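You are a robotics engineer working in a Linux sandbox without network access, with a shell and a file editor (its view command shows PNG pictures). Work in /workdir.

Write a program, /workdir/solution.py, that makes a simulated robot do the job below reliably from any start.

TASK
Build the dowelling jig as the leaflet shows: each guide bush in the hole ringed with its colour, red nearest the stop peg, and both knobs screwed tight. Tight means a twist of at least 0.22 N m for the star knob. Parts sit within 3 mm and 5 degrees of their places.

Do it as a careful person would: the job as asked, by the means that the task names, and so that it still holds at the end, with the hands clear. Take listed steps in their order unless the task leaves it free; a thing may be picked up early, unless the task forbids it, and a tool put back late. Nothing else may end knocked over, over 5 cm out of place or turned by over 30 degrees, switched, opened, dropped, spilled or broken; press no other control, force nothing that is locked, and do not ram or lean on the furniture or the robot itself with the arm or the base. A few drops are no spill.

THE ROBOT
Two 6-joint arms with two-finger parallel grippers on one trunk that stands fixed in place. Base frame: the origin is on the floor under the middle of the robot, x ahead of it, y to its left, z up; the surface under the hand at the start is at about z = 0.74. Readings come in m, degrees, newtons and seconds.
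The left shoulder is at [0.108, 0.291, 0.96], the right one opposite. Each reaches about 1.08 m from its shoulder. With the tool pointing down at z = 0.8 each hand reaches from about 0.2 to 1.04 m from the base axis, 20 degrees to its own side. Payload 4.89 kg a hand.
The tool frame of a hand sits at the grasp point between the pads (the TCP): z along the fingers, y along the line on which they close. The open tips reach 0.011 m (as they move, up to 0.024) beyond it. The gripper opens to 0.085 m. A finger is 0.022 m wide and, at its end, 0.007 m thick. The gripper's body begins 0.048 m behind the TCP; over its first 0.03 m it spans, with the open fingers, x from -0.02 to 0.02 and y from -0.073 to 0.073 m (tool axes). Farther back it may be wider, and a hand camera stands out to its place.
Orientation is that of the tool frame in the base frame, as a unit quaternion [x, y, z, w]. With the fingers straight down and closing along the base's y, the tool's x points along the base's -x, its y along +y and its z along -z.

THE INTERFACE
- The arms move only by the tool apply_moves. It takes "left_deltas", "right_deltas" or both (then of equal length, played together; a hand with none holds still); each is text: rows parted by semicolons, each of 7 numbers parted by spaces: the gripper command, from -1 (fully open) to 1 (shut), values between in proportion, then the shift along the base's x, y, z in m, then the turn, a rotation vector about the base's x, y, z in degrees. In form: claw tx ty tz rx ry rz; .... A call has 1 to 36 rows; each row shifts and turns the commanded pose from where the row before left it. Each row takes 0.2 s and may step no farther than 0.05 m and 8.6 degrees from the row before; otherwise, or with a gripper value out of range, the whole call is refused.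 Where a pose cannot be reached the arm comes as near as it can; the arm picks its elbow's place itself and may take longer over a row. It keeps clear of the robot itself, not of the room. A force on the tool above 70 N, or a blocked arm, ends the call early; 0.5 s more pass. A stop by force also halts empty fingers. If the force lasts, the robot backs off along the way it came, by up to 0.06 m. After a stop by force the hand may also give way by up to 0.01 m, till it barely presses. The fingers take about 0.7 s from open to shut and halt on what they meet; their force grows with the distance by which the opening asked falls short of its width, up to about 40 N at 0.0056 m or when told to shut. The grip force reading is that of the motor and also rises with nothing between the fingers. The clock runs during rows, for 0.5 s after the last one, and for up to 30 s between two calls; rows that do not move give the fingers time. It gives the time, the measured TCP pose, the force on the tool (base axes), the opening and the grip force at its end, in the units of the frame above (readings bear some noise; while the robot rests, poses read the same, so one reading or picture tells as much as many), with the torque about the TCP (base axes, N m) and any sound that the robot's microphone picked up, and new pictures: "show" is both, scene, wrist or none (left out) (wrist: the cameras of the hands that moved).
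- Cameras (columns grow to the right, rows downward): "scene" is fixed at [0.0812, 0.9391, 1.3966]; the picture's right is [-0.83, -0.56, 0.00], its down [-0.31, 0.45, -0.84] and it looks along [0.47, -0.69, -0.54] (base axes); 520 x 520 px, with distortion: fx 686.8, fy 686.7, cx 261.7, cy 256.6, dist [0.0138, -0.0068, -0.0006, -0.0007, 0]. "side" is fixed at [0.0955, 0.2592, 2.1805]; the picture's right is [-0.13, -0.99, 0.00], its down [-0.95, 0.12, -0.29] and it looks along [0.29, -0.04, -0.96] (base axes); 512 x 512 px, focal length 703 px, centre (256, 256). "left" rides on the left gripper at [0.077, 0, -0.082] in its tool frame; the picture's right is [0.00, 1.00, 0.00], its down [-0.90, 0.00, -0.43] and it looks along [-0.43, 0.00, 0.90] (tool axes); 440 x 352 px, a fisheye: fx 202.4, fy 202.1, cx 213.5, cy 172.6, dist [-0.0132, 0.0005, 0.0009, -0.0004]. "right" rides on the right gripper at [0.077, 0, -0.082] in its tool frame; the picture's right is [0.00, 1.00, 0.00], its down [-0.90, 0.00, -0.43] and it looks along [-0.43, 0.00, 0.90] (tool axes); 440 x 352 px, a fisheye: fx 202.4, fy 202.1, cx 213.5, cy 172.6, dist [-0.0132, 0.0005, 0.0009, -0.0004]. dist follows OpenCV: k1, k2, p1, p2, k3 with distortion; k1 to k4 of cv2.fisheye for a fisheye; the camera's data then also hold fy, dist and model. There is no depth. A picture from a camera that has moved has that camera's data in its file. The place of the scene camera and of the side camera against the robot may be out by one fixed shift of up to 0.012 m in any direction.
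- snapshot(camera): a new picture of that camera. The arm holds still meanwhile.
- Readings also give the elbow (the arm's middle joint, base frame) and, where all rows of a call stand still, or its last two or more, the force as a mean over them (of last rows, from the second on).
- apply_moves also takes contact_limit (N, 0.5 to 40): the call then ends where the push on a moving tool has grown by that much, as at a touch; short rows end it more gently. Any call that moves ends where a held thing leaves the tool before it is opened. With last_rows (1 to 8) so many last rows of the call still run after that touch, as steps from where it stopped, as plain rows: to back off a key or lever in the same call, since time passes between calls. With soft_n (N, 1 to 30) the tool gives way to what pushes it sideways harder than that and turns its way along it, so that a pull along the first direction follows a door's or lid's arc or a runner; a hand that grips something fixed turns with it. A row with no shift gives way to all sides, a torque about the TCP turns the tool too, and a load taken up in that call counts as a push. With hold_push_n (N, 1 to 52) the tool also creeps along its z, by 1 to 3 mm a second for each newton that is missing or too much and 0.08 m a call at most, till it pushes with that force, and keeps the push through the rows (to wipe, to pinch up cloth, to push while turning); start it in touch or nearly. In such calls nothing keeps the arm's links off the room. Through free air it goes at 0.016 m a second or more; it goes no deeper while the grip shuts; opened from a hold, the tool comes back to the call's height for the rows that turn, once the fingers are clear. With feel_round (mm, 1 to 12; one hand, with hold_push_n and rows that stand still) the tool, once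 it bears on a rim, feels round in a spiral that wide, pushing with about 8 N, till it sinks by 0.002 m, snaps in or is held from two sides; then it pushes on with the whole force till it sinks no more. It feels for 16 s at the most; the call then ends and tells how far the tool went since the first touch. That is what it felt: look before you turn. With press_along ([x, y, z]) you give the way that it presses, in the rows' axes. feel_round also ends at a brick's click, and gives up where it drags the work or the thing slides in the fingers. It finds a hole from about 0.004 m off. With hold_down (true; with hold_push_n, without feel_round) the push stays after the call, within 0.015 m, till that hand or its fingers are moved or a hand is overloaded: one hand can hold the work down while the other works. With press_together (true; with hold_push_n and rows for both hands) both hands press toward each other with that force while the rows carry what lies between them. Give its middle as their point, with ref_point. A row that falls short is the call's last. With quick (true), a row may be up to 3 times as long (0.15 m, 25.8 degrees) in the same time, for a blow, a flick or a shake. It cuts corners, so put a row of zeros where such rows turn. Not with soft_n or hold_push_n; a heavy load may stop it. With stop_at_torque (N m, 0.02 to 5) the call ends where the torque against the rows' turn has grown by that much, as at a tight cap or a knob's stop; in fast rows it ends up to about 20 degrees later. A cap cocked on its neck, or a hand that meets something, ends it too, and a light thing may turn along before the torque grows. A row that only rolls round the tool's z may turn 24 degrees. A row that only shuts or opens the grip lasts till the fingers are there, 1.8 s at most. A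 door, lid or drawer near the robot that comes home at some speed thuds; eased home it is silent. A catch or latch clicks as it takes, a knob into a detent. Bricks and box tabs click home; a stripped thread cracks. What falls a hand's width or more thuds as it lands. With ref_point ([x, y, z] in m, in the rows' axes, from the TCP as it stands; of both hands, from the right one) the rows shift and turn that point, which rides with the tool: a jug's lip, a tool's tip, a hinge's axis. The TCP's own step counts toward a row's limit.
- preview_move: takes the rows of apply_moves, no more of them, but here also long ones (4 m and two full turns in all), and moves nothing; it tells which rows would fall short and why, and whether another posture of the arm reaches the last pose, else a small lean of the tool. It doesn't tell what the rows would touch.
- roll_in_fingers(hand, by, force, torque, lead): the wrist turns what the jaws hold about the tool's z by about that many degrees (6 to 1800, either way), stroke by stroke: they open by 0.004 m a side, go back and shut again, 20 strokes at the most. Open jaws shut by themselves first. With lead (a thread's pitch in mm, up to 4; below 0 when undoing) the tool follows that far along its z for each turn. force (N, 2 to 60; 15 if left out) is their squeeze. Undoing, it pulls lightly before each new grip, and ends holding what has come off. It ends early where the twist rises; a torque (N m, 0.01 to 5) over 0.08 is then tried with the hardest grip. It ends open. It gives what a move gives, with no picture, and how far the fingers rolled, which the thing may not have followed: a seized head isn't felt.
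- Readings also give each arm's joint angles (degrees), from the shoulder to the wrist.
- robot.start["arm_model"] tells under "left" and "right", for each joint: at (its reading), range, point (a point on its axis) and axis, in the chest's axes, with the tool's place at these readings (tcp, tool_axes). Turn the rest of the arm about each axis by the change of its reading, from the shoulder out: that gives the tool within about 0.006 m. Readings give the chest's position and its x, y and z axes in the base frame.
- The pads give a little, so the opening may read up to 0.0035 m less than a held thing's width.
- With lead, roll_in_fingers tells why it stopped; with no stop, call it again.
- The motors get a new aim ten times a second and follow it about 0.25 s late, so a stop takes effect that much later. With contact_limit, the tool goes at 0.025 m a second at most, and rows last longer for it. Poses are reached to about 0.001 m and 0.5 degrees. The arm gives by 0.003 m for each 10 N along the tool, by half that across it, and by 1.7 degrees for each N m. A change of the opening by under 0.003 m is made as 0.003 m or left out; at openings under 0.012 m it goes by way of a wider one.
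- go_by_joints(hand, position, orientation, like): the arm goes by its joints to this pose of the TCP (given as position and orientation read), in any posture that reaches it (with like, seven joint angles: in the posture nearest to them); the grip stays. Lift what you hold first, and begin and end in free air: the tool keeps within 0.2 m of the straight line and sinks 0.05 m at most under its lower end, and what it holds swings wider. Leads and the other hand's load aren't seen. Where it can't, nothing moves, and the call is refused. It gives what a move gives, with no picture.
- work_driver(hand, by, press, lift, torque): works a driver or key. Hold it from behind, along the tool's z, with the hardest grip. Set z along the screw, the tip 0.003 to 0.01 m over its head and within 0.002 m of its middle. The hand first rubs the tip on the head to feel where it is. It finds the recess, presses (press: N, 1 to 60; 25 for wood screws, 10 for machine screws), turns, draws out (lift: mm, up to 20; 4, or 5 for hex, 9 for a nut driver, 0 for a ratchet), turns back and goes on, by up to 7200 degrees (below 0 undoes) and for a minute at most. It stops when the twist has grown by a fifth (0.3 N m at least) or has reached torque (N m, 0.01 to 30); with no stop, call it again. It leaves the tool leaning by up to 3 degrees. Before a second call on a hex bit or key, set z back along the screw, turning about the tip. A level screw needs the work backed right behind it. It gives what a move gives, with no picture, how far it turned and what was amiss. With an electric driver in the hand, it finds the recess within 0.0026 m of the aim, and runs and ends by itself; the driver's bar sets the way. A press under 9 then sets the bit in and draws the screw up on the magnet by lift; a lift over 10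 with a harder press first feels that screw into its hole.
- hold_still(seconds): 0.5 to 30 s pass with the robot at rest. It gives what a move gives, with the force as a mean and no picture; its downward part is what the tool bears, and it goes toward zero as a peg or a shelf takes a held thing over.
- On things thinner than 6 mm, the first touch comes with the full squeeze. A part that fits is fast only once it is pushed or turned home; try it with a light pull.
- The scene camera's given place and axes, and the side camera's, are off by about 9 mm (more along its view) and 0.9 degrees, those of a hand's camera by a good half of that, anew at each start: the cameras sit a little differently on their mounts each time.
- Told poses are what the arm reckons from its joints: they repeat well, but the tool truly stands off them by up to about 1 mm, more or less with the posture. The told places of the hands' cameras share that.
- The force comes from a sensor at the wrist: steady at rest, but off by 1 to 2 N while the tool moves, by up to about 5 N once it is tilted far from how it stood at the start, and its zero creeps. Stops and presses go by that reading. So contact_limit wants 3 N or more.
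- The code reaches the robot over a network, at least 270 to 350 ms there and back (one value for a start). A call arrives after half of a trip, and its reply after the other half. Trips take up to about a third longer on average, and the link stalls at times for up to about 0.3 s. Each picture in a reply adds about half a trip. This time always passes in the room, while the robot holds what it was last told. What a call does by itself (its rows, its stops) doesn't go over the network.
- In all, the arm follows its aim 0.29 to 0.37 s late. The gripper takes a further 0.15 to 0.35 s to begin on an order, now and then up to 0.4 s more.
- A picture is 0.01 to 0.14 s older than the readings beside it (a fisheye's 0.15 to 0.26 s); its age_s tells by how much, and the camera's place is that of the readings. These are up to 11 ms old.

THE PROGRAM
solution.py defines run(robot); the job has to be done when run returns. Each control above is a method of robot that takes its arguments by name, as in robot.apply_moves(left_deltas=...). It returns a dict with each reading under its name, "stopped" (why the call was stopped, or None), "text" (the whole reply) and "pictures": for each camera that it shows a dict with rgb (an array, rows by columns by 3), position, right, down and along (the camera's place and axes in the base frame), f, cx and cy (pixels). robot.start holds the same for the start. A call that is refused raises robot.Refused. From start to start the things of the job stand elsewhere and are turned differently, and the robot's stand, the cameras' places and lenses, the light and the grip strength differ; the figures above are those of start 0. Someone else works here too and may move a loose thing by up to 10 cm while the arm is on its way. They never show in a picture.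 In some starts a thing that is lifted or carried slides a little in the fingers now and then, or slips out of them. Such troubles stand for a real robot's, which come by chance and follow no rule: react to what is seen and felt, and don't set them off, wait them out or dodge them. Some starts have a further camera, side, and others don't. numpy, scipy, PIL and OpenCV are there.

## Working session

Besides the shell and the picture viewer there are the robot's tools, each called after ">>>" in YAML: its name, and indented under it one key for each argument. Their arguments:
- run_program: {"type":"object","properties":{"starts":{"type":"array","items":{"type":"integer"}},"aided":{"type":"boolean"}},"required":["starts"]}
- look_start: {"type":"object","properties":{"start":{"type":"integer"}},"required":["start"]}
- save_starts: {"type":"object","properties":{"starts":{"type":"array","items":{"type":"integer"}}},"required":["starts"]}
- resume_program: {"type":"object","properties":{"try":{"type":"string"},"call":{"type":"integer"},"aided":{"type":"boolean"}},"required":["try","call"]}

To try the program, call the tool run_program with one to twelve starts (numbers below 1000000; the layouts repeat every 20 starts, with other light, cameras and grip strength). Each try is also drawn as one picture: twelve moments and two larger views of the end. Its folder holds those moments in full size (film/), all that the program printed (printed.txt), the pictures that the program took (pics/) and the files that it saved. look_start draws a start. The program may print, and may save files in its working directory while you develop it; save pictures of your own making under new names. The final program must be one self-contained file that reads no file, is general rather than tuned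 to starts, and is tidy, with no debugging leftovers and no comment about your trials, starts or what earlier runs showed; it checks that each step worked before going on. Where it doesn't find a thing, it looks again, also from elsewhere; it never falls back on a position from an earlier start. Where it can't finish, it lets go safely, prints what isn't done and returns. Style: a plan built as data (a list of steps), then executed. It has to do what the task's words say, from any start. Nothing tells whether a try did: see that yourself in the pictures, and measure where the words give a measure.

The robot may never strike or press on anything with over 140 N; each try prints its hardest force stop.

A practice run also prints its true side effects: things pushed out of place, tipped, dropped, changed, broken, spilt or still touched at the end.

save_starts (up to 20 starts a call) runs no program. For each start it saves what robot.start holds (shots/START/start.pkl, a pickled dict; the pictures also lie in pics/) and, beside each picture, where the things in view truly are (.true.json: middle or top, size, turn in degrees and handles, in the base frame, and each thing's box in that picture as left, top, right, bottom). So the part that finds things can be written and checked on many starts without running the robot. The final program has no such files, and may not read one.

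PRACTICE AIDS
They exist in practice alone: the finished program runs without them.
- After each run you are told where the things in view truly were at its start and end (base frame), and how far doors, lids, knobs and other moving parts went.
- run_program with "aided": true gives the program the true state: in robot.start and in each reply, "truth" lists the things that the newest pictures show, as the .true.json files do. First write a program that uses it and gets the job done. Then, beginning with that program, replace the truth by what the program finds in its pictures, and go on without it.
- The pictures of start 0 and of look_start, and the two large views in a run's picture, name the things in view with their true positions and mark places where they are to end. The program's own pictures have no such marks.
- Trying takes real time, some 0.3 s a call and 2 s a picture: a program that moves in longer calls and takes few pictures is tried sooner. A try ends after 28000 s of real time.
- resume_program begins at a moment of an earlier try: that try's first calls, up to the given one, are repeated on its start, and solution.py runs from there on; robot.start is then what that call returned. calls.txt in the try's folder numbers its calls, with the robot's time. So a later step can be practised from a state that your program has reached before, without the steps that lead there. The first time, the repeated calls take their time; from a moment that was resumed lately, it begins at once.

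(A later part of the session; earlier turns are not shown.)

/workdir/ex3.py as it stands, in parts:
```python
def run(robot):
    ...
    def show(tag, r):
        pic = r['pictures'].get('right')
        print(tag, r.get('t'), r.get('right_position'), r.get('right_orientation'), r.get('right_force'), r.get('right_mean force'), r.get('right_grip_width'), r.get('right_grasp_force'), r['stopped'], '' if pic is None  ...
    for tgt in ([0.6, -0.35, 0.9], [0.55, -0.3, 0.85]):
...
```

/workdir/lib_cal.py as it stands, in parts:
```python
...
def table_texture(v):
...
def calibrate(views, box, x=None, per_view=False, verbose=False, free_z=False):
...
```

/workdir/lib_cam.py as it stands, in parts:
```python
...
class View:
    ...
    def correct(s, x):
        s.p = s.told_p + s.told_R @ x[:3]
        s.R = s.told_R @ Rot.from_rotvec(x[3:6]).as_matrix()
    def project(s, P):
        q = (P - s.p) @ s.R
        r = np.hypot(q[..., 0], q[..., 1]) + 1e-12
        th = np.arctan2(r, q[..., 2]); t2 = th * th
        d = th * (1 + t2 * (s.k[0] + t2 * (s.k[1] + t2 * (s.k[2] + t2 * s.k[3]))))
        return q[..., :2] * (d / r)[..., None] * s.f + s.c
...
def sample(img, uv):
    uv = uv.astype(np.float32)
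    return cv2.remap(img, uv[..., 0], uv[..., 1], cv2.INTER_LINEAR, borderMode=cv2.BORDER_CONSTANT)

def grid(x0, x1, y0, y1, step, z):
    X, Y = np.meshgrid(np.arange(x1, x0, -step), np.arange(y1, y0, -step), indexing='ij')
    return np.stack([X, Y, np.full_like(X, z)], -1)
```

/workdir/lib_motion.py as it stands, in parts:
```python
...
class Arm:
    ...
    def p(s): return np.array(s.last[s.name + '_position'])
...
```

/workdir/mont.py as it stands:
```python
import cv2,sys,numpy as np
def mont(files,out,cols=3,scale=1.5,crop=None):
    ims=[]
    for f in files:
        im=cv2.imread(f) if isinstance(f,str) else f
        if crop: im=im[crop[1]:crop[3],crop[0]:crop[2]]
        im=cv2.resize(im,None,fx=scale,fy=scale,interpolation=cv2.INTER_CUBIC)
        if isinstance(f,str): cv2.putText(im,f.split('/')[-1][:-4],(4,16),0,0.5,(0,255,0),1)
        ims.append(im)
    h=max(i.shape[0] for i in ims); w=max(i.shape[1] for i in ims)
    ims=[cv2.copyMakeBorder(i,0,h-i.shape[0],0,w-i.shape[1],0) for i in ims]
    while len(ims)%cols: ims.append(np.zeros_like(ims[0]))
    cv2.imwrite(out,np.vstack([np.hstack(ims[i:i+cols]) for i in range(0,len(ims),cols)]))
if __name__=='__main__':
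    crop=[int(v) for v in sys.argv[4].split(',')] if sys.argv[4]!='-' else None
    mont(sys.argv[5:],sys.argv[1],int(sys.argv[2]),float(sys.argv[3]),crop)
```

```bash
cd /workdir
cat > ds.py <<'E'
import pickle,glob,numpy as np,cv2,os
from lib_cal import *
def rundir(s): return glob.glob(f'/workdir/runs/00[78]_start{s}')[0]
def load(s):
    l=pickle.load(open(rundir(s)+'/log.pkl','rb'))
    f=f'/workdir/v/cal{s}.pkl'
    if os.path.exists(f): X=pickle.load(open(f,'rb'))
    else:
        X={}
        for h in ('left','right'):
            V=[View(r['pictures'][h]) for r in l if r.get('tag') in('cal','survey')]
            box=(0.3,0.8,-0.05,0.6) if h=='left' else (0.3,0.8,-0.6,0.05)
            x,z,q=calibrate(V,box); X[h]=x
            print(s,h,(x[:3]*1e3).round(2),np.degrees(x[3:]).round(3),round(q,2))
        pickle.dump(X,open(f,'wb'))
    out=[];T=[]
    for r in l:
        for t in r.get('truth',[]):
            if not any(o['name']==t['name'] and np.linalg.norm(np.array(o['centre'])-t['centre'])<0.01 for o in T): T.append(t)
    for r in l[1:]:
        for h in ('left','right'):
            if h in r['pictures']:
                v=View(r['pictures'][h]); v.correct(X[h]); v.tag=r.get('tag'); v.hand=h; v.reply=r; out.append(v)
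    return out,T,X
E
python3 - <<'E'
from ds import *
import collections
S=collections.defaultdict(list)
def ax(y): y=np.radians(y); return np.array([np.cos(y),np.sin(y),0]),np.array([-np.sin(y),np.cos(y),0])
a=np.linspace(0,6.28,12,endpoint=False); ring=np.c_[np.cos(a),np.sin(a),0*a]
for s in range(20,40):
    V,T,X=load(s)
    for v in V:
        ch,ok=table_texture(v)
        lg=np.log(v.rgb.astype(np.float32)+4)
        ref=np.median(lg[ok>0],0)
        S['tableref'].append(np.r_[ref[0]-ref[2],ref[1]-(ref[0]+ref[2])/2,ref.mean()][None])
        def feat(c): c=c-ref; return np.stack([c[...,0]-c[...,2],c[...,1]-(c[...,0]+c[...,2])/2,c.mean(-1)],-1)
        S['table'].append(feat(lg[ok>0][::200]))
        for t in T:
            c=np.array(t['centre']); n=t['name']; ex,ey=ax(t['yaw'])
            if t['tilt']>0 or np.linalg.norm(c[:2]-v.p[:2])>0.8*(v.p[2]-0.76): continue
            top=np.r_[c[:2],t['foot_top_z'][1]]
            if 'bush' in n: P=top+ring*t['size'][0]*0.34
            elif 'peg' in n: P=top+ring*0.005
            elif 'spacer' in n: P=top+ring*0.01
            elif 'knob' in n: P=top+ring*0.012
            elif 'washer' in n: P=top+ring*0.009
            elif 'fence' in n: P=top+np.linspace(-.1,.1,12)[:,None]*ex
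            elif 'guide bar' in n: P=top+np.r_[np.linspace(-.092,-.068,6),np.linspace(.068,.092,6)][:,None]*ex
            elif 'base' in n: P=np.r_[c[:2],0.762]+ring*0.04
            else: continue
            uv=v.project(P)
            if uv[:,1].max()>205 or uv[:,1].min()<3: continue
            S[n].append(feat(sample(lg,uv[None])[0]))
            if 'knob' in n and v.tag==n: S['brass'].append(feat(sample(lg,v.project(top+ring*0.005)[None])[0]))
            if 'washer' in n: S['rack'].append(feat(sample(lg,v.project(np.r_[c[:2],0.752]+[[0,0.032*(1 if any(o['name']==n and o['centre'][1]>c[1] for o in T) else -1),0]])[None])[0]))
np.set_printoptions(precision=2,suppress=True,linewidth=170)
for k,v in S.items():
    a=np.concatenate(v); print('%-18s'%k,len(a),*[np.percentile(a[:,i],[1,10,50,90,99]) for i in range(3)])
E
```

```text
20 left [-1.27 -0.91  2.21] [-0.523  0.326  0.345] 0.26
20 right [ 0.84 -1.94 -0.13] [ 0.14   0.147 -0.121] 0.33
21 left [-3.57 -0.03  4.25] [-0.275  0.06   0.163] 0.33
21 right [-4.57 -2.47  5.23] [-0.743 -0.085 -0.324] 0.32
22 left [5.65 1.14 2.69] [-0.23   0.676  0.199] 0.21
22 right [ 2.21  1.25 -3.64] [ 0.11   0.493 -0.143] 0.28
23 left [-3.19  1.55 -2.35] [-0.113  0.405 -0.204] 0.25
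23 right [ 2.38 -4.7   4.93] [-0.386  0.024  0.021] 0.19
24 left [ 0.97  4.01 -3.84] [-0.075 -0.22  -0.312] 0.26
24 right [ 6.33 -0.77 12.3 ] [ 0.243  0.349 -0.2  ] 0.3
25 left [5.43 3.9  4.55] [-0.268  0.395  0.361] 0.33
25 right [-2.28 -1.12  9.38] [-0.303  0.407  0.032] 0.23
26 left [ 6.76  7.43 -6.24] [-0.089  0.393 -0.265] 0.22
26 right [-2.31 -0.2   0.17] [-0.483  0.239 -0.469] 0.19
27 left [-0.12  3.92 -2.97] [-0.232  0.01   0.035] 0.26
27 right [ 1.42 -5.17 -6.46] [0.244 0.248 0.172] 0.19
28 left [0.21 4.95 9.39] [-0.51   0.344  0.551] 0.25
28 right [-2.64 -3.52 -3.17] [-0.57  -0.108  0.661] 0.28
29 left [ 6.71  1.12 -1.63] [ 0.303 -0.021  0.03 ] 0.35
29 right [-1.65 -3.03 -0.92] [-0.096 -0.222 -0.734] 0.26
30 left [ 2.01 -4.15 -2.19] [0.031 0.046 0.298] 0.27
30 right [ 8.05 -3.67  5.14] [-0.759  0.266 -0.345] 0.22
31 left [8.91 3.31 5.91] [-0.146  0.216  0.251] 0.27
31 right [ 2.96 -2.38  3.54] [0.445 0.272 0.246] 0.29
32 left [0.34 1.16 3.26] [-0.31   0.312  0.114] 0.24
32 right [4.54 2.17 8.6 ] [-0.697 -0.176  0.48 ] 0.29
33 left [-1.58 -2.68  1.51] [-0.282  0.124  0.686] 0.25
33 right [ 0.68  0.43 -0.29] [-0.474 -0.322 -0.291] 0.23
34 left [-0.41 -1.3   0.88] [0.073 0.485 0.303] 0.2
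34 right [ 2.85  2.69 13.54] [-0.134  0.04   0.348] 0.32
35 left [ 0.07  4.67 -3.33] [-0.151  0.107 -0.04 ] 0.3
35 right [1.45 2.2  4.99] [ 0.496  0.211 -0.063] 0.35
36 left [-3.94  1.89  4.73] [-0.018  0.299 -0.011] 0.28
36 right [ 0.51 -3.46  1.87] [ 0.431 -0.171 -0.074] 0.23
37 left [ 3.46 -3.81 10.8 ] [-0.364 -0.058  0.304] 0.28
37 right [-0.93 -1.92  0.05] [-0.329 -0.273  0.205] 0.23
38 left [ 4.72  0.68 -1.87] [-0.202  0.205  0.163] 0.21
38 right [-4.5  -2.08  4.31] [-0.244 -0.131  0.069] 0.18
39 left [ 4.31 -2.81  7.69] [ 0.084 -0.401  0.239] 0.21
39 right [ 7.43 -1.5  -2.58] [0.067 0.406 0.294] 0.3
tableref           646 [-0.33 -0.25 -0.17 -0.06  0.08] [-0.04 -0.03 -0.01  0.01  0.02] [4.35 4.65 4.82 5.   5.08]
table              179002 [-0.19 -0.09 -0.    0.17  0.28] [-0.03 -0.02 -0.    0.02  0.05] [-0.49 -0.27  0.    0.16  0.32]
stop peg           948 [0.08 0.19 0.44 0.53 0.56] [-0.02  0.04  0.07  0.1   0.14] [0.16 0.38 0.53 0.64 1.06]
yellow guide bush  1176 [0.36 0.78 1.3  1.67 1.86] [0.11 0.24 0.43 0.56 0.67] [-0.16 -0.04  0.23  0.47  0.59]
blue guide bush    1284 [-1.15 -0.97 -0.79 -0.31 -0.12] [-0.08 -0.07 -0.04 -0.01  0.02] [-0.44 -0.24  0.02  0.38  0.55]
walnut spacer      2748 [0.29 0.42 0.5  0.56 0.6 ] [-0.03 -0.01  0.01  0.02  0.04] [-0.73 -0.49 -0.21  0.02  0.17]
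wide washer        3492 [0.08 0.13 0.17 0.22 0.29] [-0.01  0.    0.01  0.03  0.04] [-0.5   0.14  0.46  0.71  0.82]
rack               291 [0.19 0.27 0.36 0.39 0.4 ] [0.02 0.03 0.05 0.06 0.06] [0.18 0.27 0.46 0.57 0.66]
black jig base     900 [-0.06 -0.01  0.14  0.24  0.29] [-0.02 -0.01  0.01  0.03  0.04] [-0.69 -0.45 -0.18  0.09  0.22]
star knob          2424 [0.05 0.11 0.15 0.18 0.2 ] [-0.02 -0.    0.01  0.02  0.04] [-0.99 -0.73 -0.45 -0.1   0.02]
red guide bush     1080 [0.45 0.66 1.08 1.33 1.44] [-0.55 -0.5  -0.42 -0.23 -0.11] [-0.56 -0.36 -0.08  0.3   0.48]
maple guide bar    768 [0.28 0.37 0.49 0.54 0.56] [0.05 0.06 0.08 0.1  0.14] [0.21 0.35 0.51 0.58 0.65]
brass              576 [0.52 0.75 0.89 1.11 1.67] [0.1  0.15 0.2  0.28 0.51] [-1.32 -0.7  -0.4  -0.03  0.27]
cherry fence       660 [0.6  0.69 0.78 0.86 0.91] [-0.06 -0.04 -0.    0.02  0.03] [-0.58 -0.32 -0.04  0.16  0.25]
```

```bash
cd /workdir; python3 - <<'E'
from ds import *
from mont import mont
# gripper mask
acc=[]
for s in range(20,40):
    V,T,X=load(s)
    for h in ('left','right'):
        g=np.percentile([v.rgb.mean(-1) for v in V if v.hand==h],85,axis=0)
        acc.append(g<70)
m=np.mean(acc,0)
cv2.imwrite('v/b.png',cv2.resize((m*255).astype(np.uint8),None,fx=2,fy=2))
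print([(v.c,v.f) for s in (20,21,22,23) for v in load(s)[0][:2]])
ims=[]
for s in (21,24,29,31,33,38):
    V,T,X=load(s)
    V=[v for v in V if v.tag in('cal','survey')]
    G=grid(0.2,1.0,-0.58,0.64,0.0015,0.763)
    num=0;den=0
    for v in V:
        ch,ok=table_texture(v)
        lg=np.log(v.rgb.astype(np.float32)+4); lg-=np.median(lg[ok>0],0)
        uv=v.project(G); d=G-v.p; dist=np.linalg.norm(d,axis=-1)
        w=sample(cv2.erode((m<0.02).astype(np.float32),np.ones((5,5))),uv)*(-d[...,2]/dist**2*0.2)**4
        num=num+sample(lg,uv)*w[...,None]; den=den+w
    M=num/(den[...,None]+1e-9)
    ims.append(np.clip(np.exp(M)*120,0,255).astype(np.uint8)[...,::-1].copy())
mont(ims,'v/a.png',2,1)
E
```

```text
[(array([213.5, 172.6]), array([202.4, 202.1])), (array([213.5, 172.6]), array([202.4, 202.1])), (array([213.5, 172.6]), array([202.4, 202.1])), (array([213.5, 172.6]), array([202.4, 202.1])), (array([213.5, 172.6]), array([202.4, 202.1])), (array([213.5, 172.6]), array([202.4, 202.1])), (array([213.5, 172.6]), array([202.4, 202.1])), (array([213.5, 172.6]), array([202.4, 202.1]))]
```

View /workdir/v/a.png

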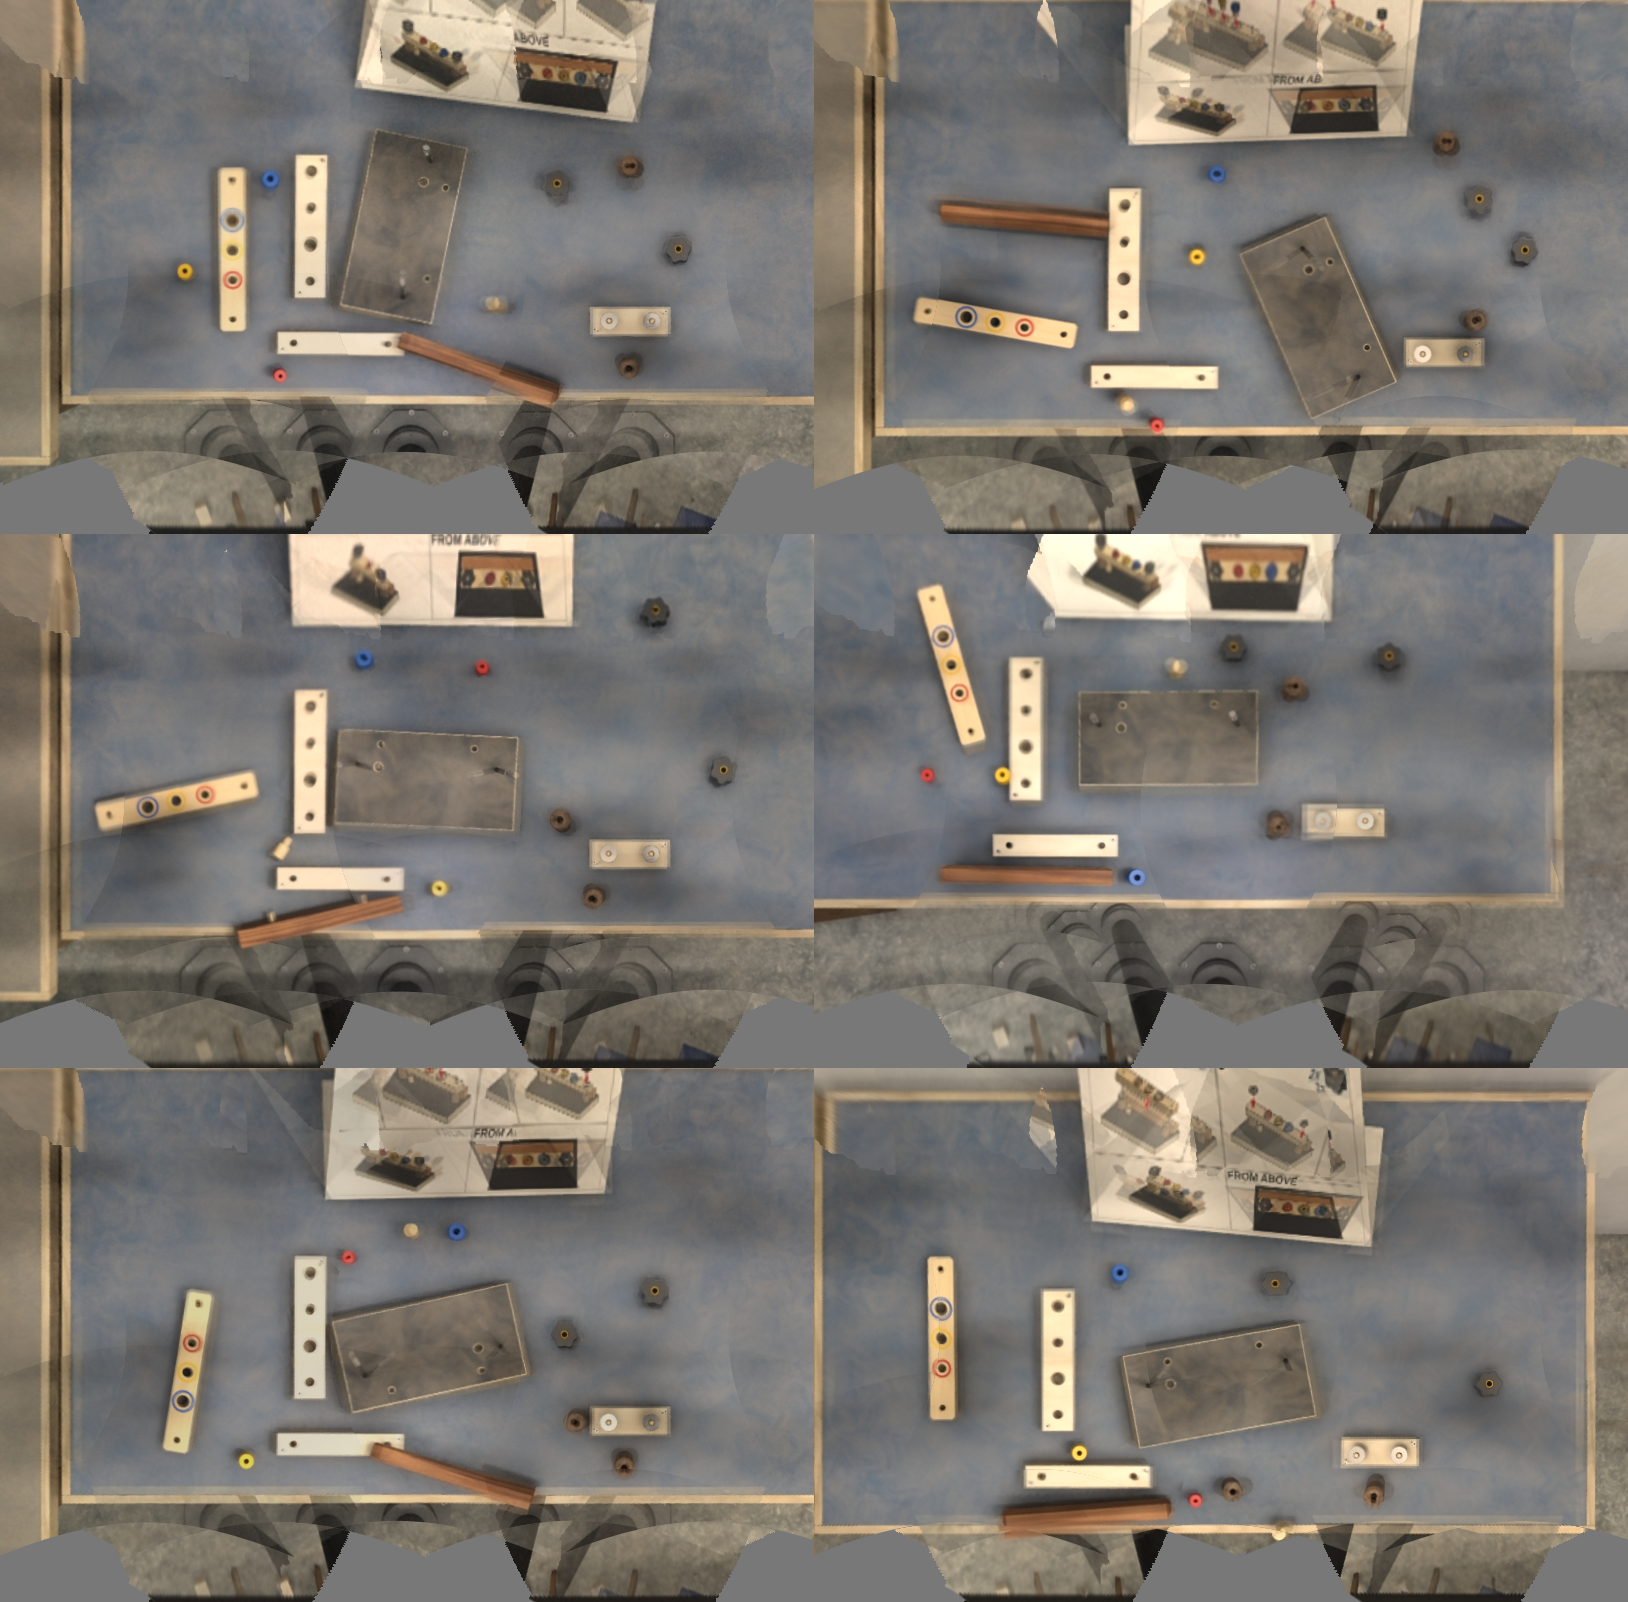

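View /workdir/v/b.png

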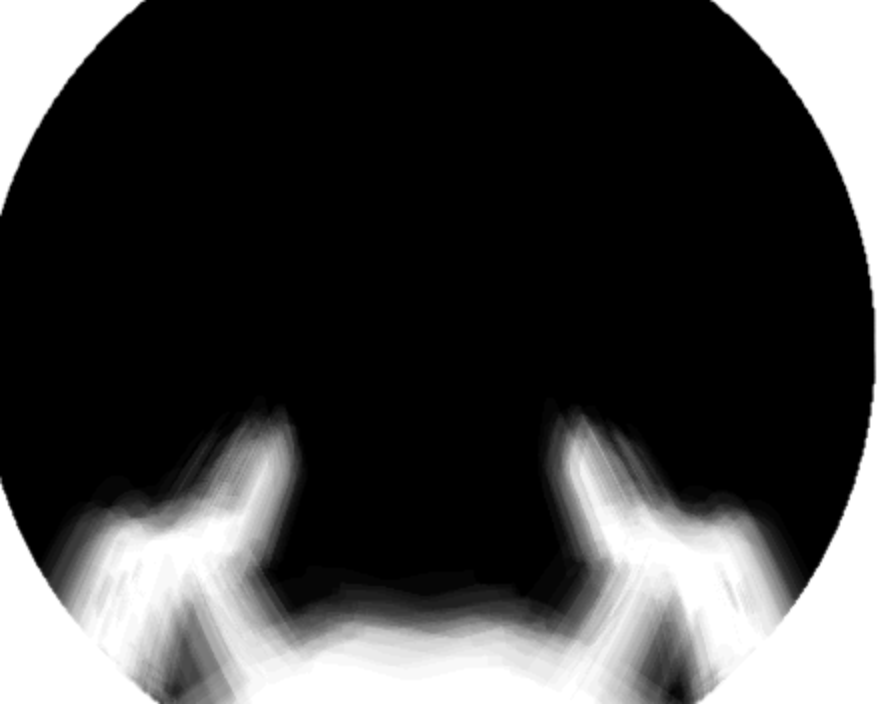

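```bash
cd /workdir; mkdir -p src; cat > src/10_geometry.py <<'E'
"""Builds the dowelling jig with two arms, guided by their hand cameras and by touch."""
from dataclasses import dataclass, field

import cv2
import numpy as np
from scipy.spatial.transform import Rotation

MM = 0.001
DEG = np.pi / 180
TABLE = 0.74
X, Y, Z = np.eye(3)


# ---------------------------------------------------------------- poses (4 x 4 matrices)

def make_pose(position=(0, 0, 0), axes=np.eye(3)):
    pose = np.eye(4)
    pose[:3, :3], pose[:3, 3] = axes, position
    return pose


def shift(x=0.0, y=0.0, z=0.0):
    return make_pose((x, y, z))


def turn(axis, degrees):
    return make_pose(axes=Rotation.from_rotvec(np.asarray(axis) * degrees * DEG).as_matrix())


def flat_pose(x, y, z, yaw):
    return shift(x, y, z) @ turn(Z, yaw)


def invert(pose):
    return make_pose(-pose[:3, :3].T @ pose[:3, 3], pose[:3, :3].T)


def carry(pose, points):
    return np.asarray(points) @ pose[:3, :3].T + pose[:3, 3]


def yaw_of(pose):
    return np.arctan2(pose[1, 0], pose[0, 0]) / DEG


def lean_of(pose):
    return np.arccos(np.clip(pose[2, 2], -1, 1)) / DEG


def turn_between(a, b):
    """The rotation vector, in degrees, that takes pose a to pose b."""
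    return Rotation.from_matrix(b[:3, :3] @ a[:3, :3].T).as_rotvec(degrees=True)


def distance(a, b):
    return float(np.linalg.norm(a[:3, 3] - b[:3, 3]))


def wrap(degrees, period=360):
    return (degrees + period / 2) % period - period / 2


def unit(vectors):
    return vectors / (np.linalg.norm(vectors, axis=-1, keepdims=True) + 1e-12)


def ramp(values, zero_at, one_at):
    return np.clip((values - zero_at) / (one_at - zero_at), 0, 1)


# ---------------------------------------------------------------- shapes (sizes given in mm)

def circle(diameter, x=0, y=0, lobe=0):
    """A circle, or with lobe a six-lobed star, as points in metres."""
    angles = np.linspace(0, 2 * np.pi, 48 if lobe else 28, endpoint=False)
    radii = diameter / 2 + lobe * (np.cos(6 * angles) - 1)
    return np.c_[x + radii * np.cos(angles), y + radii * np.sin(angles)] * MM


def rectangle(x0, x1, y0, y1, spacing=4):
    corners = np.array([(x0, y0), (x1, y0), (x1, y1), (x0, y1), (x0, y0)], float)
    sides = [np.linspace(a, b, max(int(np.linalg.norm(b - a) / spacing), 8), endpoint=False)
             for a, b in zip(corners, corners[1:])]
    return np.concatenate(sides) * MM


class Outline:
    """A closed line at one height, with what shows there: a paint's border, a bore or a pale line."""

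    def __init__(self, corners, z, signal):
        following = np.roll(corners, -1, axis=0)
        self.corners, self.z, self.signal = corners, z * MM, signal
        self.points = (corners + following) / 2
        self.along = unit(following - corners)
        self.outward = self.along[:, ::-1] * (1, -1)

    def samples(self, chosen, z, rise):
        count = int(chosen.sum())
        return (np.c_[self.points[chosen], np.full(count, z)], np.c_[self.along[chosen], np.zeros(count)],
                np.c_[self.outward[chosen], np.full(count, rise)])

    def seen_from(self, eye):
        """Points, tangents and outward directions of what an eye sees of it."""
        return self.samples(np.full(len(self.points), eye[2] > self.z), self.z, 0.0)


class Prism(Outline):
    """An outline drawn up from z0 to z1."""

    def __init__(self, corners, z0, z1, signal=None):
        super().__init__(corners, z1, signal)
        self.bottom = z0 * MM
        hull = cv2.convexHull(np.round(corners / MM, 2).astype(np.float32))[:, 0] * MM
        normals = unit(np.roll(hull, -1, axis=0) - hull)[:, ::-1] * (1, -1)
        self.normals = np.r_[np.c_[normals, np.zeros(len(hull))], [Z, -Z]]
        self.offsets = np.r_[(normals * hull).sum(1), self.z, -self.bottom]

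    def seen_from(self, eye):
        facing = ((eye[:2] - self.points) * self.outward).sum(1) > 0
        pieces = [self.samples(facing != (eye[2] > self.z), self.z, 1.0),
                  self.samples(facing != (eye[2] < self.bottom), self.bottom, -1.0)]
        heights = np.arange(self.bottom + MM, self.z, 2.5 * MM)
        for i in np.flatnonzero(facing != np.roll(facing, 1)):
            outward = np.r_[self.outward[i] + self.outward[i - 1], 0]
            pieces.append((np.c_[np.tile(self.corners[i], (len(heights), 1)), heights],
                           np.tile(Z, (len(heights), 1)), np.tile(outward, (len(heights), 1))))
        return tuple(np.concatenate(column) for column in zip(*pieces))

    def crossed(self, eye, points, margin, beyond=1.0):
        """Whether the sight lines from the eye to the points pass through the prism."""
        room = self.offsets + margin - self.normals @ eye
        rate = (points - eye) @ self.normals.T
        with np.errstate(divide='ignore', invalid='ignore'):
            reach = room / rate
        enter = np.where(rate < 0, reach, 0).max(1)
        leave = np.where(rate >= 0, reach, np.inf).min(1)
        return enter < np.minimum(leave, beyond)

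    def cloud(self):
        """Points over its two ends."""
        middle = self.corners.mean(0)
        rings = max(int(np.abs(self.corners - middle).max(0).min() / (5 * MM)), 1)
        flat = np.concatenate([middle + (self.corners - middle) * k / rings for k in range(1, rings + 1)])
        return np.concatenate([np.c_[flat, np.full(len(flat), z)] for z in (self.bottom, self.z)])


@dataclass(eq=False)
class Kind:
    """A kind of part. Its frame has the origin in the middle of its lowest end, with z up."""
    name: str
    paint: str
    solids: list
    marks: list = field(default_factory=list)
    width: float = 0.0
    grip_z: float = 0.0
    period: float = 0.0

    @property
    def height(self):
        return max(solid.z for solid in self.solids)

    @property
    def middle(self):
        return (self.solids[0].bottom + self.solids[0].z) / 2 * Z


BASE_TOP, STUD_TOP, STUD_X, STUD_Y = 22, 93, 105, 20
FENCE_X, FENCE_Y, PEG_X, PEG_Y = 70, 50, -71, 16
SHANK, SPACER_HEIGHT, BAR_HEIGHT, WASHER_HEIGHT = 14, 34, 18, 3
RINGS = {'red': (-45, 12), 'yellow': (0, 15), 'blue': (45, 18)}


def bush(colour, bore):
    shank = RINGS[colour][1]
    return Kind(colour + ' bush', colour,
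                [Prism(circle(shank + 7), SHANK, 25.5, colour), Prism(circle(shank), 0, SHANK)],
                [Outline(circle(bore), 26, 'bore')], width=(shank + 7) * MM, grip_z=16 * MM)


BASE = Kind('base', 'slate',
            [Prism(rectangle(-134, 134, -69, 69), 0, BASE_TOP - 1)]
            + [Prism(circle(8, x, STUD_Y), BASE_TOP, STUD_TOP) for x in (-STUD_X, STUD_X)],
            [Outline(rectangle(-134.6, 134.6, -69.6, 69.6), BASE_TOP - 0.4, 'line'),
             Outline(circle(14, PEG_X, PEG_Y), BASE_TOP - 0.4, 'line')]
            + [Outline(circle(10, x, FENCE_Y), BASE_TOP - 0.4, 'line') for x in (-FENCE_X, FENCE_X)], period=360)
PEG = Kind('stop peg', 'pale', [Prism(circle(20), SHANK, 35, 'pale'), Prism(circle(12), 0.5, SHANK, 'pale')],
           width=20 * MM, grip_z=19 * MM)
FENCE = Kind('fence', 'brown',
             [Prism(rectangle(-125, 125, -11, 11), SHANK, 39, 'brown')]
             + [Prism(circle(8, x), 0.5, SHANK, 'pale') for x in (-FENCE_X, FENCE_X)],
             width=22 * MM, grip_z=20 * MM, period=180)
SPACER = Kind('spacer', 'brown', [Prism(circle(30), 0.5, SPACER_HEIGHT - 0.5, 'brown')],
              [Outline(circle(9), SPACER_HEIGHT, 'bore')], width=30 * MM, grip_z=20 * MM)
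BAR = Kind('guide bar', 'pale', [Prism(rectangle(-123, 123, -19, 19), 0, BAR_HEIGHT, 'pale')],
           [Outline(circle(9, x), BAR_HEIGHT, 'bore') for x in (-STUD_X, STUD_X)]
           + [Outline(circle(hole, x), BAR_HEIGHT, 'bore') for x, hole in RINGS.values()]
           + [Outline(circle(hole + 15.6, x), BAR_HEIGHT, colour) for colour, (x, hole) in RINGS.items()],
           width=38 * MM, grip_z=3.5 * MM, period=360)
RED, YELLOW, BLUE = bush('red', 6), bush('yellow', 8), bush('blue', 10)
WASHER = Kind('washer', 'steel', [Prism(circle(26), 0, WASHER_HEIGHT, 'steel')],
              [Outline(circle(9), WASHER_HEIGHT, 'bore')], width=26 * MM, grip_z=-5 * MM)
KNOB = Kind('star knob', 'black', [Prism(circle(40.5, lobe=1.7), 8, 22, 'black'), Prism(circle(20), 0, 8)],
            [Outline(circle(12), 22, 'brass'), Outline(circle(8), 22, 'bore')],
            width=36 * MM, grip_z=8.5 * MM, period=60)


def tip_reach(opening):
    """How far the finger tips stand beyond the TCP at an opening."""
    return float(np.interp(opening, (0, 0.017, 0.03, 0.043, 0.064, 0.085), (23.9, 24.2, 23.6, 22.3, 17.7, 10.7))) * MM


def hand_boxes(opening):
    """Boxes (low corner, high corner) round the fingers, their links, the palm, camera and wrist, in the tool frame."""
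    gap, tip = opening / 2 / MM, tip_reach(opening) / MM
    knuckle = 63 + gap / 4
    boxes = [((-11, gap, tip - 12), (11, gap + 8, tip)), ((-11, gap, tip - 38), (11, gap + 12, tip - 12)),
             ((-20, min(gap, 12), -48), (20, gap + 28, tip - 38))]
    boxes += [((x0, -y1, z0), (x1, -y0, z1)) for (x0, y0, z0), (x1, y1, z1) in boxes]
    boxes += [((-20, -knuckle, -78), (20, knuckle, -44)), ((-40, -knuckle, -100), (40, knuckle, -66)),
              ((-70, -50, -300), (50, 50, -85)), ((40, -28, -135), (110, 28, -66))]
    return np.array(boxes, float) * MM
E
cat > src/20_views.py <<'E'


# ---------------------------------------------------------------- pictures

def sample(image, pixels):
    flat = np.asarray(pixels, np.float32).reshape(-1, 2)
    padded = np.resize(flat, (-(-len(flat) // 256) * 256, 2)).reshape(-1, 256, 2)
    values = cv2.remap(image, padded, None, cv2.INTER_LINEAR, borderMode=cv2.BORDER_CONSTANT)
    return values.reshape(-1, *image.shape[2:])[:len(flat)].reshape(pixels.shape[:-1] + image.shape[2:])


def blur(image, sigma):
    return cv2.GaussianBlur(image, (0, 0), sigma)


def wood(warm, green):
    return ramp(warm, 0.2, 0.36) * ramp(green, -0.2, -0.12) * ramp(green, 0.26, 0.17)


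# How much a colour looks like each paint, from its log ratios against the table's colour:
# warm is red over blue, green is green over the other two, light is the brightness.
PAINTS = {
    'table': lambda warm, green, light: ramp(warm, 0.2, 0.08) * ramp(warm, -0.4, -0.3) * ramp(light, -0.7, -0.5),
    'red': lambda warm, green, light: ramp(green, -0.08, -0.2) * ramp(warm, 0.25, 0.5),
    'yellow': lambda warm, green, light: ramp(green, 0.13, 0.25) * ramp(warm, 0.3, 0.6),
    'blue': lambda warm, green, light: ramp(warm, -0.17, -0.36),
    'pale': lambda warm, green, light: wood(warm + 0.2 * np.maximum(light, 0), green) * ramp(light + 7 * green, 0.0, 0.3),
    'brown': lambda warm, green, light: wood(warm - 0.08, green) * ramp(light + 7 * green, 0.45, 0.15),
    'steel': lambda warm, green, light: ramp(warm + 2 * green, 0.4, 0.27) * ramp(warm + light, 0.15, 0.4),
    'black': lambda warm, green, light: ramp(light, -0.1, -0.45) * ramp(warm, -0.02, 0.08) * ramp(warm, 0.45, 0.3),
    'brass': lambda warm, green, light: ramp(warm, 0.3, 0.6) * ramp(green, 0.04, 0.12),
    'slate': lambda warm, green, light: ramp(warm - 0.3 * light, 0.02, 0.16) * ramp(light, 0.35, 0.15) * ramp(warm, 0.45, 0.33),
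    'paper': lambda warm, green, light: ramp(light, 0.15, 0.35) * ramp(warm, 0.05, 0.15),
}


def colour_features(logs):
    return logs[..., 0] - logs[..., 2], logs[..., 1] - (logs[..., 0] + logs[..., 2]) / 2, logs.mean(-1)


class View:
    """A picture of a hand's fisheye camera, with the camera's and the tool's poses."""

    def __init__(self, picture, tool, opening, mount):
        self.rgb = picture['rgb'].astype(np.float32)
        self.focal = np.array([picture['f'], picture.get('fy', picture['f'])])
        self.centre = np.array([picture['cx'], picture['cy']])
        self.lens = np.r_[picture['dist'][:4][::-1], 1]
        axes = np.array([picture['right'], picture['down'], picture['along']]).T
        self.told = make_pose(picture['position'], Rotation.from_matrix(axes).as_matrix())
        self.tool, self.opening = tool, opening
        self.remount(mount)
        self.cache = {}

    def remount(self, mount):
        """Corrects the told pose of the camera by a shift and a rotation vector in its own axes."""
        camera = self.told @ make_pose(mount[:3], Rotation.from_rotvec(mount[3:]).as_matrix())
        self.eye, self.axes = camera[:3, 3], camera[:3, :3]

    def project(self, points):
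        local = (points - self.eye) @ self.axes
        radius = np.hypot(local[..., 0], local[..., 1]) + 1e-12
        angle = np.arctan2(radius, local[..., 2])
        return local[..., :2] * (angle * np.polyval(self.lens, angle ** 2) / radius)[..., None] * self.focal + self.centre

    def pixel_size(self, points):
        return np.linalg.norm(points - self.eye, axis=-1) / self.focal[0]

    def in_frame(self, pixels):
        height, width = self.rgb.shape[:2]
        inside = (pixels[..., 1] > 4) & (pixels[..., 1] < height - 5)
        return inside & (np.linalg.norm(pixels - self.centre, axis=-1) < 0.47 * width)

    def behind_hand(self, points, margin):
        local = invert(self.tool)
        eye, rays = carry(local, self.eye), carry(local, points) - carry(local, self.eye)
        hidden = np.zeros(len(points), bool)
        for low, high in hand_boxes(self.opening)[:-2]:
            with np.errstate(divide='ignore', invalid='ignore'):
                near, far = (low - margin - eye) / rays, (high + margin - eye) / rays
            hidden |= np.minimum(near, far).max(1).clip(0) < np.maximum(near, far).min(1).clip(None, 1)
        return hidden

    def remember(self, name, make):
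        if name not in self.cache:
            self.cache[name] = np.ascontiguousarray(make(), np.float32)
        return self.cache[name]

    @property
    def clear(self):
        """1 where the picture shows the room, 0 where it shows the hand or nothing."""
        def make():
            height, width = self.rgb.shape[:2]
            pixels = np.stack(np.meshgrid(np.arange(1.5, width, 4), np.arange(1.5, height, 4)), -1)
            flat = (pixels - self.centre) / self.focal
            angle = np.linalg.norm(flat, axis=-1, keepdims=True)
            rays = np.concatenate([unit(flat) * np.sin(angle), np.cos(angle)], -1) @ self.axes.T
            hidden = self.behind_hand(self.eye + rays.reshape(-1, 3), 6 * MM).reshape(rays.shape[:2])
            return cv2.resize((self.in_frame(pixels) & ~hidden).astype(np.float32), (width, height)) > 0.99
        return self.remember('clear', make)

    @property
    def logs(self):
        """Log colours against the table's, which is the bluest large area in view."""
        def make():
            logs = np.log(blur(self.rgb, 0.6) + 4)
            seen = logs[self.clear > 0][::7]
            warm = colour_features(seen)[0]
            table = seen[(warm > np.percentile(warm, 4)) & (warm < np.percentile(warm, 12) + 0.22)]
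            return logs - np.median(table, axis=0)
        return self.remember('logs', make)

    def signal(self, name):
        """A picture that is high inside a paint or bore, or on a thin pale line."""
        def make():
            warm, green, light = colour_features(self.logs)
            if name == 'bore':
                return ramp(blur(light, 5) - light, -0.3, 0.5)
            if name == 'line':
                return ramp(light - cv2.morphologyEx(light, cv2.MORPH_OPEN, np.ones((5, 5))), 0.04, 0.3)
            return PAINTS[name](warm, green, light)
        return self.remember(name, make)

    def border_match(self, name, inner, middle, outer):
        """How well the pixels on and beside a supposed edge show that edge, from 0 to 1."""
        image = self.signal(name)
        if name == 'line':
            return sample(image, middle)
        return np.clip(sample(image, inner) - sample(image, outer), 0, 1)

    def edge_offsets(self, name, points, steps, reach):
        """How many pixels along steps each point's edge truly lies, and how clear that edge is."""
        offsets = np.arange(-reach - 2, reach + 2.01, 0.5)
        pixels = self.project(points[:, None] + offsets[:, None] * steps[:, None])
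        colours = sample(self.rgb, pixels)
        if name == 'line':
            light = colours.mean(-1)
            sharpness = light[:, 3:-3] - (light[:, :-6] + light[:, 6:]) / 2
        else:
            sharpness = np.linalg.norm(colours[:, 4:-2] - colours[:, 2:-4], axis=-1)
        match = self.border_match(name, pixels[:, :-6], pixels[:, 3:-3], pixels[:, 6:])
        offsets, rows = offsets[3:-3], np.arange(len(points))
        merit = np.sqrt(sharpness.clip(0)) * (match + 0.1) * np.exp(-0.5 * (offsets / reach) ** 2)
        best = merit[:, 1:-1].argmax(1) + 1
        for _ in range(2):
            best = (best + np.stack([sharpness[rows, best + k] for k in (-1, 0, 1)]).argmax(0) - 1).clip(1, len(offsets) - 2)
        before, peak, after = (sharpness[rows, best + k] for k in (-1, 0, 1))
        fine = np.clip((after - before) / (2 * np.maximum(2 * peak - before - after, 1e-3)), -1, 1)
        return offsets[best] + 0.5 * fine, (match[rows, best] + 0.1) * ramp(peak, 2, 12)


def ground_grid(bounds, step, z):
    x0, x1, y0, y1 = bounds
    xs, ys = np.meshgrid(np.arange(x0, x1, step), np.arange(y0, y1, step), indexing='ij')
    return np.stack([xs, ys, np.full_like(xs, z)], -1)


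def table_pattern(view, grid, step):
    """The table's mottle as seen from above, and where it shows."""
    warm, _, light = colour_features(view.logs)
    bare = view.clear * (np.abs(warm) < 0.3) * (np.abs(light) < 0.5)
    pixels = view.project(grid)
    steep = np.linalg.norm(grid[..., :2] - view.eye[:2], axis=-1) < 1.3 * (view.eye[2] - TABLE)
    mask = ((sample(cv2.erode(bare, np.ones((7, 7))), pixels) > 0.99) & steep).astype(np.float32)
    pattern = sample(blur(warm, step / (3 * MM)), pixels) * mask
    fine, coarse = (blur(pattern, sigma) / (blur(mask, sigma) + 1e-4) for sigma in (1, 5))
    return fine - coarse, cv2.erode(mask, np.ones((5, 5)))


def calibrate(views):
    """The correction of a camera's mount that lines up the table's pattern in all views, and the misfit left."""
    eyes = np.array([view.eye[:2] for view in views])
    (x0, y0), (x1, y1) = eyes.min(0) - (0.15, 0.2), eyes.max(0) + (0.25, 0.2)
    mount = np.zeros(6)
    for step in np.repeat((6 * MM, 3 * MM, 1.5 * MM), (6, 4, 3)):
        grid = ground_grid((x0, x1, y0, y1), step, TABLE)
        patterns, masks = map(np.array, zip(*(table_pattern(view, grid, step) for view in views)))
        shared = masks.sum(0) >= 2
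        slopes = np.stack(np.gradient(patterns, step, axis=(1, 2)), -1)[:, shared]
        patterns, masks = patterns[:, shared], masks[:, shared]
        mean = (patterns * masks).sum(0) / masks.sum(0)
        slope = (slopes * masks[..., None]).sum(0) / masks.sum(0)[:, None]
        effects = []
        for view in views:
            rays = grid[shared] - view.eye
            normals = np.c_[slope, -(slope * rays[:, :2]).sum(1) / rays[:, 2]]
            effects.append(np.c_[normals @ view.axes, np.cross(rays, normals) @ view.axes])
        spread = 1.48 * np.median(np.abs(patterns - mean)[masks > 0])
        weights = masks / (1 + ((patterns - mean) / (2 * spread)) ** 2)
        shares = weights / weights.sum(0)
        effects = (effects - (effects * shares[..., None]).sum(0)).reshape(-1, 6)
        misfits = (patterns - (patterns * shares).sum(0)).ravel()
        weighted = effects.T * weights.ravel()
        mount += np.linalg.solve(weighted @ effects, weighted @ misfits)
        for view in views:
            view.remount(mount)
    for view in views:
        view.cache.clear()
    return mount, spread / mean.std()
E
cat > src/30_fitting.py <<'E'


# ---------------------------------------------------------------- fitting shapes to pictures

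@dataclass
class Fit:
    pose: np.ndarray
    match: float = 0.0
    spread: np.ndarray = field(default_factory=lambda: np.full(6, np.inf))


def visible_edges(kind, pose, view, blockers):
    """By signal: the edge points of a part that a view shows, and one pixel's step outward at each."""
    eye = carry(invert(pose), view.eye)
    found = []
    for outline in kind.solids + kind.marks:
        if outline.signal is None:
            continue
        points, tangents, outward = outline.seen_from(eye)
        keep = np.ones(len(points), bool)
        for solid in kind.solids:
            if solid is not outline and outline in kind.solids:
                keep &= ~solid.crossed(eye, points, 0.5 * MM, np.inf if solid.signal == outline.signal else 0.99)
            elif solid.z > outline.z + MM:
                keep &= ~solid.crossed(eye, points, 1.5 * MM)
        normals = unit(np.cross(points - eye, tangents))
        normals *= np.sign((normals * outward).sum(1))[:, None]
        found.append((np.full(keep.sum(), outline.signal), points[keep], normals[keep]))
    signals, points, normals = (np.concatenate(column) for column in zip(*found))
    points, normals = carry(pose, points), normals @ pose[:3, :3].T
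    keep = view.in_frame(view.project(points)) & ~view.behind_hand(points, 1.5 * MM)
    for other, other_pose in blockers:
        local = invert(other_pose)
        for solid in other.solids:
            keep &= ~solid.crossed(carry(local, view.eye), carry(local, points), MM, 0.97)
    steps = normals * view.pixel_size(points)[:, None]
    return {name: (points[keep & (signals == name)], steps[keep & (signals == name)]) for name in np.unique(signals[keep])}


def edge_match(kind, pose, views, blockers, shifts, width=1.5):
    """How well the views show the part's edges at this pose, moved by each of the shifts."""
    total, count = np.zeros(len(shifts)), 0
    for view in views:
        for name, (points, steps) in visible_edges(kind, pose, view, blockers).items():
            pixels = view.project(points)
            across = view.project(points + width * steps) - pixels
            rates = np.stack([view.project(points + MM * axis) - pixels for axis in (X, Y, Z)]) / MM
            moved = pixels + np.tensordot(shifts, rates, 1)
            total += view.border_match(name, moved - across, moved, moved + across).sum(1)
            count += len(points)
    return total / max(count, 25 * len(views))


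def slide_search(kind, poses, views, blockers, radius, directions=(X, Y)):
    """Each pose slid, within the radius, to where it matches best; the best first."""
    step = max(0.8 * MM, radius / 14)
    line = np.arange(-radius, radius + step / 2, step)
    shifts = np.stack(np.meshgrid(line, line), -1).reshape(-1, 2) @ np.array(directions)
    fits = []
    for pose in poses:
        matches = edge_match(kind, pose, views, blockers, shifts, width=2.0)
        fits.append(Fit(shift(*shifts[matches.argmax()]) @ pose, float(matches.max())))
    return sorted(fits, key=lambda fit: -fit.match)


def refine(kind, start, views, blockers, freedom, axes=np.eye(3), reaches=(4, 3, 2, 1.5, 1.5)):
    """Pulls a pose onto the edges. freedom: how far (mm, degrees) it is expected to shift along and turn about axes."""
    stiffness = np.diag(1 / (np.asarray(freedom) * np.repeat((MM, DEG), 3)) ** 2)
    pose, moved, firmness = start, np.zeros(6), stiffness
    for reach in reaches:
        pivot = carry(pose, kind.middle)
        found = []
        for view in views:
            for name, (points, steps) in visible_edges(kind, pose, view, blockers).items():
                rates = steps / (steps ** 2).sum(1, keepdims=True)
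                found.append((np.c_[rates @ axes, np.cross(points - pivot, rates) @ axes],
                              *view.edge_offsets(name, points, steps, reach)))
        if not found:
            return Fit(pose)
        effects, offsets, clarity = (np.concatenate(column) for column in zip(*found))
        change = np.zeros(6)
        for scale in (0.6 * reach, 0.4 * reach, 0.3 * reach, 0.3 * reach):
            weighted = effects.T * clarity / (1 + ((offsets - effects @ change) / scale) ** 2) ** 2
            firmness = weighted @ effects + stiffness
            change = np.linalg.solve(firmness, weighted @ offsets - stiffness @ moved)
        moved += change
        spin = make_pose(axes=Rotation.from_rotvec(axes @ change[3:]).as_matrix())
        pose = shift(*(pivot + axes @ change[:3])) @ spin @ shift(*-pivot) @ pose
    match = edge_match(kind, pose, views, blockers, np.zeros((1, 3)))[0]
    return Fit(pose, float(match), np.sqrt(np.diag(np.linalg.inv(firmness))) / np.repeat((MM, DEG), 3))
E
cat > dev.py <<'E'
import glob,pickle,os,sys,types,numpy as np,cv2,time
from mont import mont
src=''.join(open(f).read() for f in sorted(glob.glob('/workdir/src/[0-9]*.py')))
open('/workdir/v/sol.py','w').write(src)
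sys.path.insert(0,'/workdir/v')
from sol import *
import sol
np.set_printoptions(precision=2,suppress=True,linewidth=170)
CAMR=Rotation.from_euler('xyz',[-25.52,0,90],degrees=True).as_matrix()
def mkview(r,h,mount):
    tool=make_pose(r[h+'_position'],Rotation.from_quat(r[h+'_orientation']).as_matrix())
    v=View(r['pictures'][h],tool,r[h+'_grip_width'],mount); v.tag=r.get('tag'); v.hand=h; return v
def load(s):
    l=pickle.load(open(glob.glob(f'/workdir/runs/00[78]_start{s}')[0]+'/log.pkl','rb'))
    f=f'/workdir/v/cal2_{s}.pkl'
    if os.path.exists(f): M=pickle.load(open(f,'rb'))
    else:
        M={}
        for h in('left','right'):
            t=time.time()
            M[h],q=calibrate([mkview(r,h,np.zeros(6)) for r in l if r.get('tag') in('cal','survey')])
            old=pickle.load(open(f'/workdir/v/cal{s}.pkl','rb'))[h]
            print(s,h,(M[h]-old)/np.repeat((MM,DEG),3),round(q,2),round(time.time()-t,1))
        pickle.dump(M,open(f,'wb'))
    T=[]
    for r in l:
        for t in r.get('truth',[]):
            if not any(o['name']==t['name'] and np.linalg.norm(np.array(o['centre'])-t['centre'])<0.01 for o in T): T.append(t)
    return [mkview(r,h,M[h]) for r in l[1:] for h in('left','right') if h in r['pictures']],T
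KIND={'black jig base':BASE,'stop peg':PEG,'cherry fence':FENCE,'red guide bush':RED,'yellow guide bush':YELLOW,'blue guide bush':BLUE,'maple guide bar':BAR,'walnut spacer':SPACER,'wide washer':WASHER,'star knob':KNOB}
def true_pose(t): return flat_pose(*t['centre'][:2],t['foot_top_z'][0],t['yaw'])
def draw(view,items,centre=None,half=40,scale=4,blockers=()):
    im=view.rgb[...,::-1].astype(np.uint8)
    c=view.project(np.array(centre)) if centre is not None else np.array([220,176])
    hx,hy=(half,half) if centre is not None else (220,176)
    A=np.array([[scale,0,(hx-c[0])*scale],[0,scale,(hy-c[1])*scale]],float)
    out=cv2.warpAffine(im,A,(int(2*hx*scale),int(2*hy*scale)),flags=cv2.INTER_CUBIC)
    for kind,pose in items:
        for name,(P,S) in visible_edges(kind,pose,view,blockers).items():
            for p in view.project(P)@A[:,:2].T+A[:,2]:
                cv2.circle(out,(int(round(p[0]*16)),int(round(p[1]*16))),14,(0,255,0),-1,cv2.LINE_AA,4)
    return out
E
python3 - <<'E'
from dev import *
for s in (20,21,22): V,T=load(s)
E
```

```text
20 left [ 0.26  0.41 -0.11  0.05 -0.05 -0.06] 0.27 1.8
20 right [-0.02  0.02  0.08  0.01 -0.    0.02] 0.32 1.9
21 left [ 0.01 -0.02  0.06 -0.01 -0.   -0.  ] 0.29 1.7
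21 right [-0.11  0.02  0.06  0.    0.02  0.01] 0.31 1.7
22 left [-0.05 -0.09 -0.02 -0.03  0.    0.  ] 0.21 1.5
22 right [-0.16  0.13 -0.03  0.02  0.03  0.02] 0.27 1.7
```

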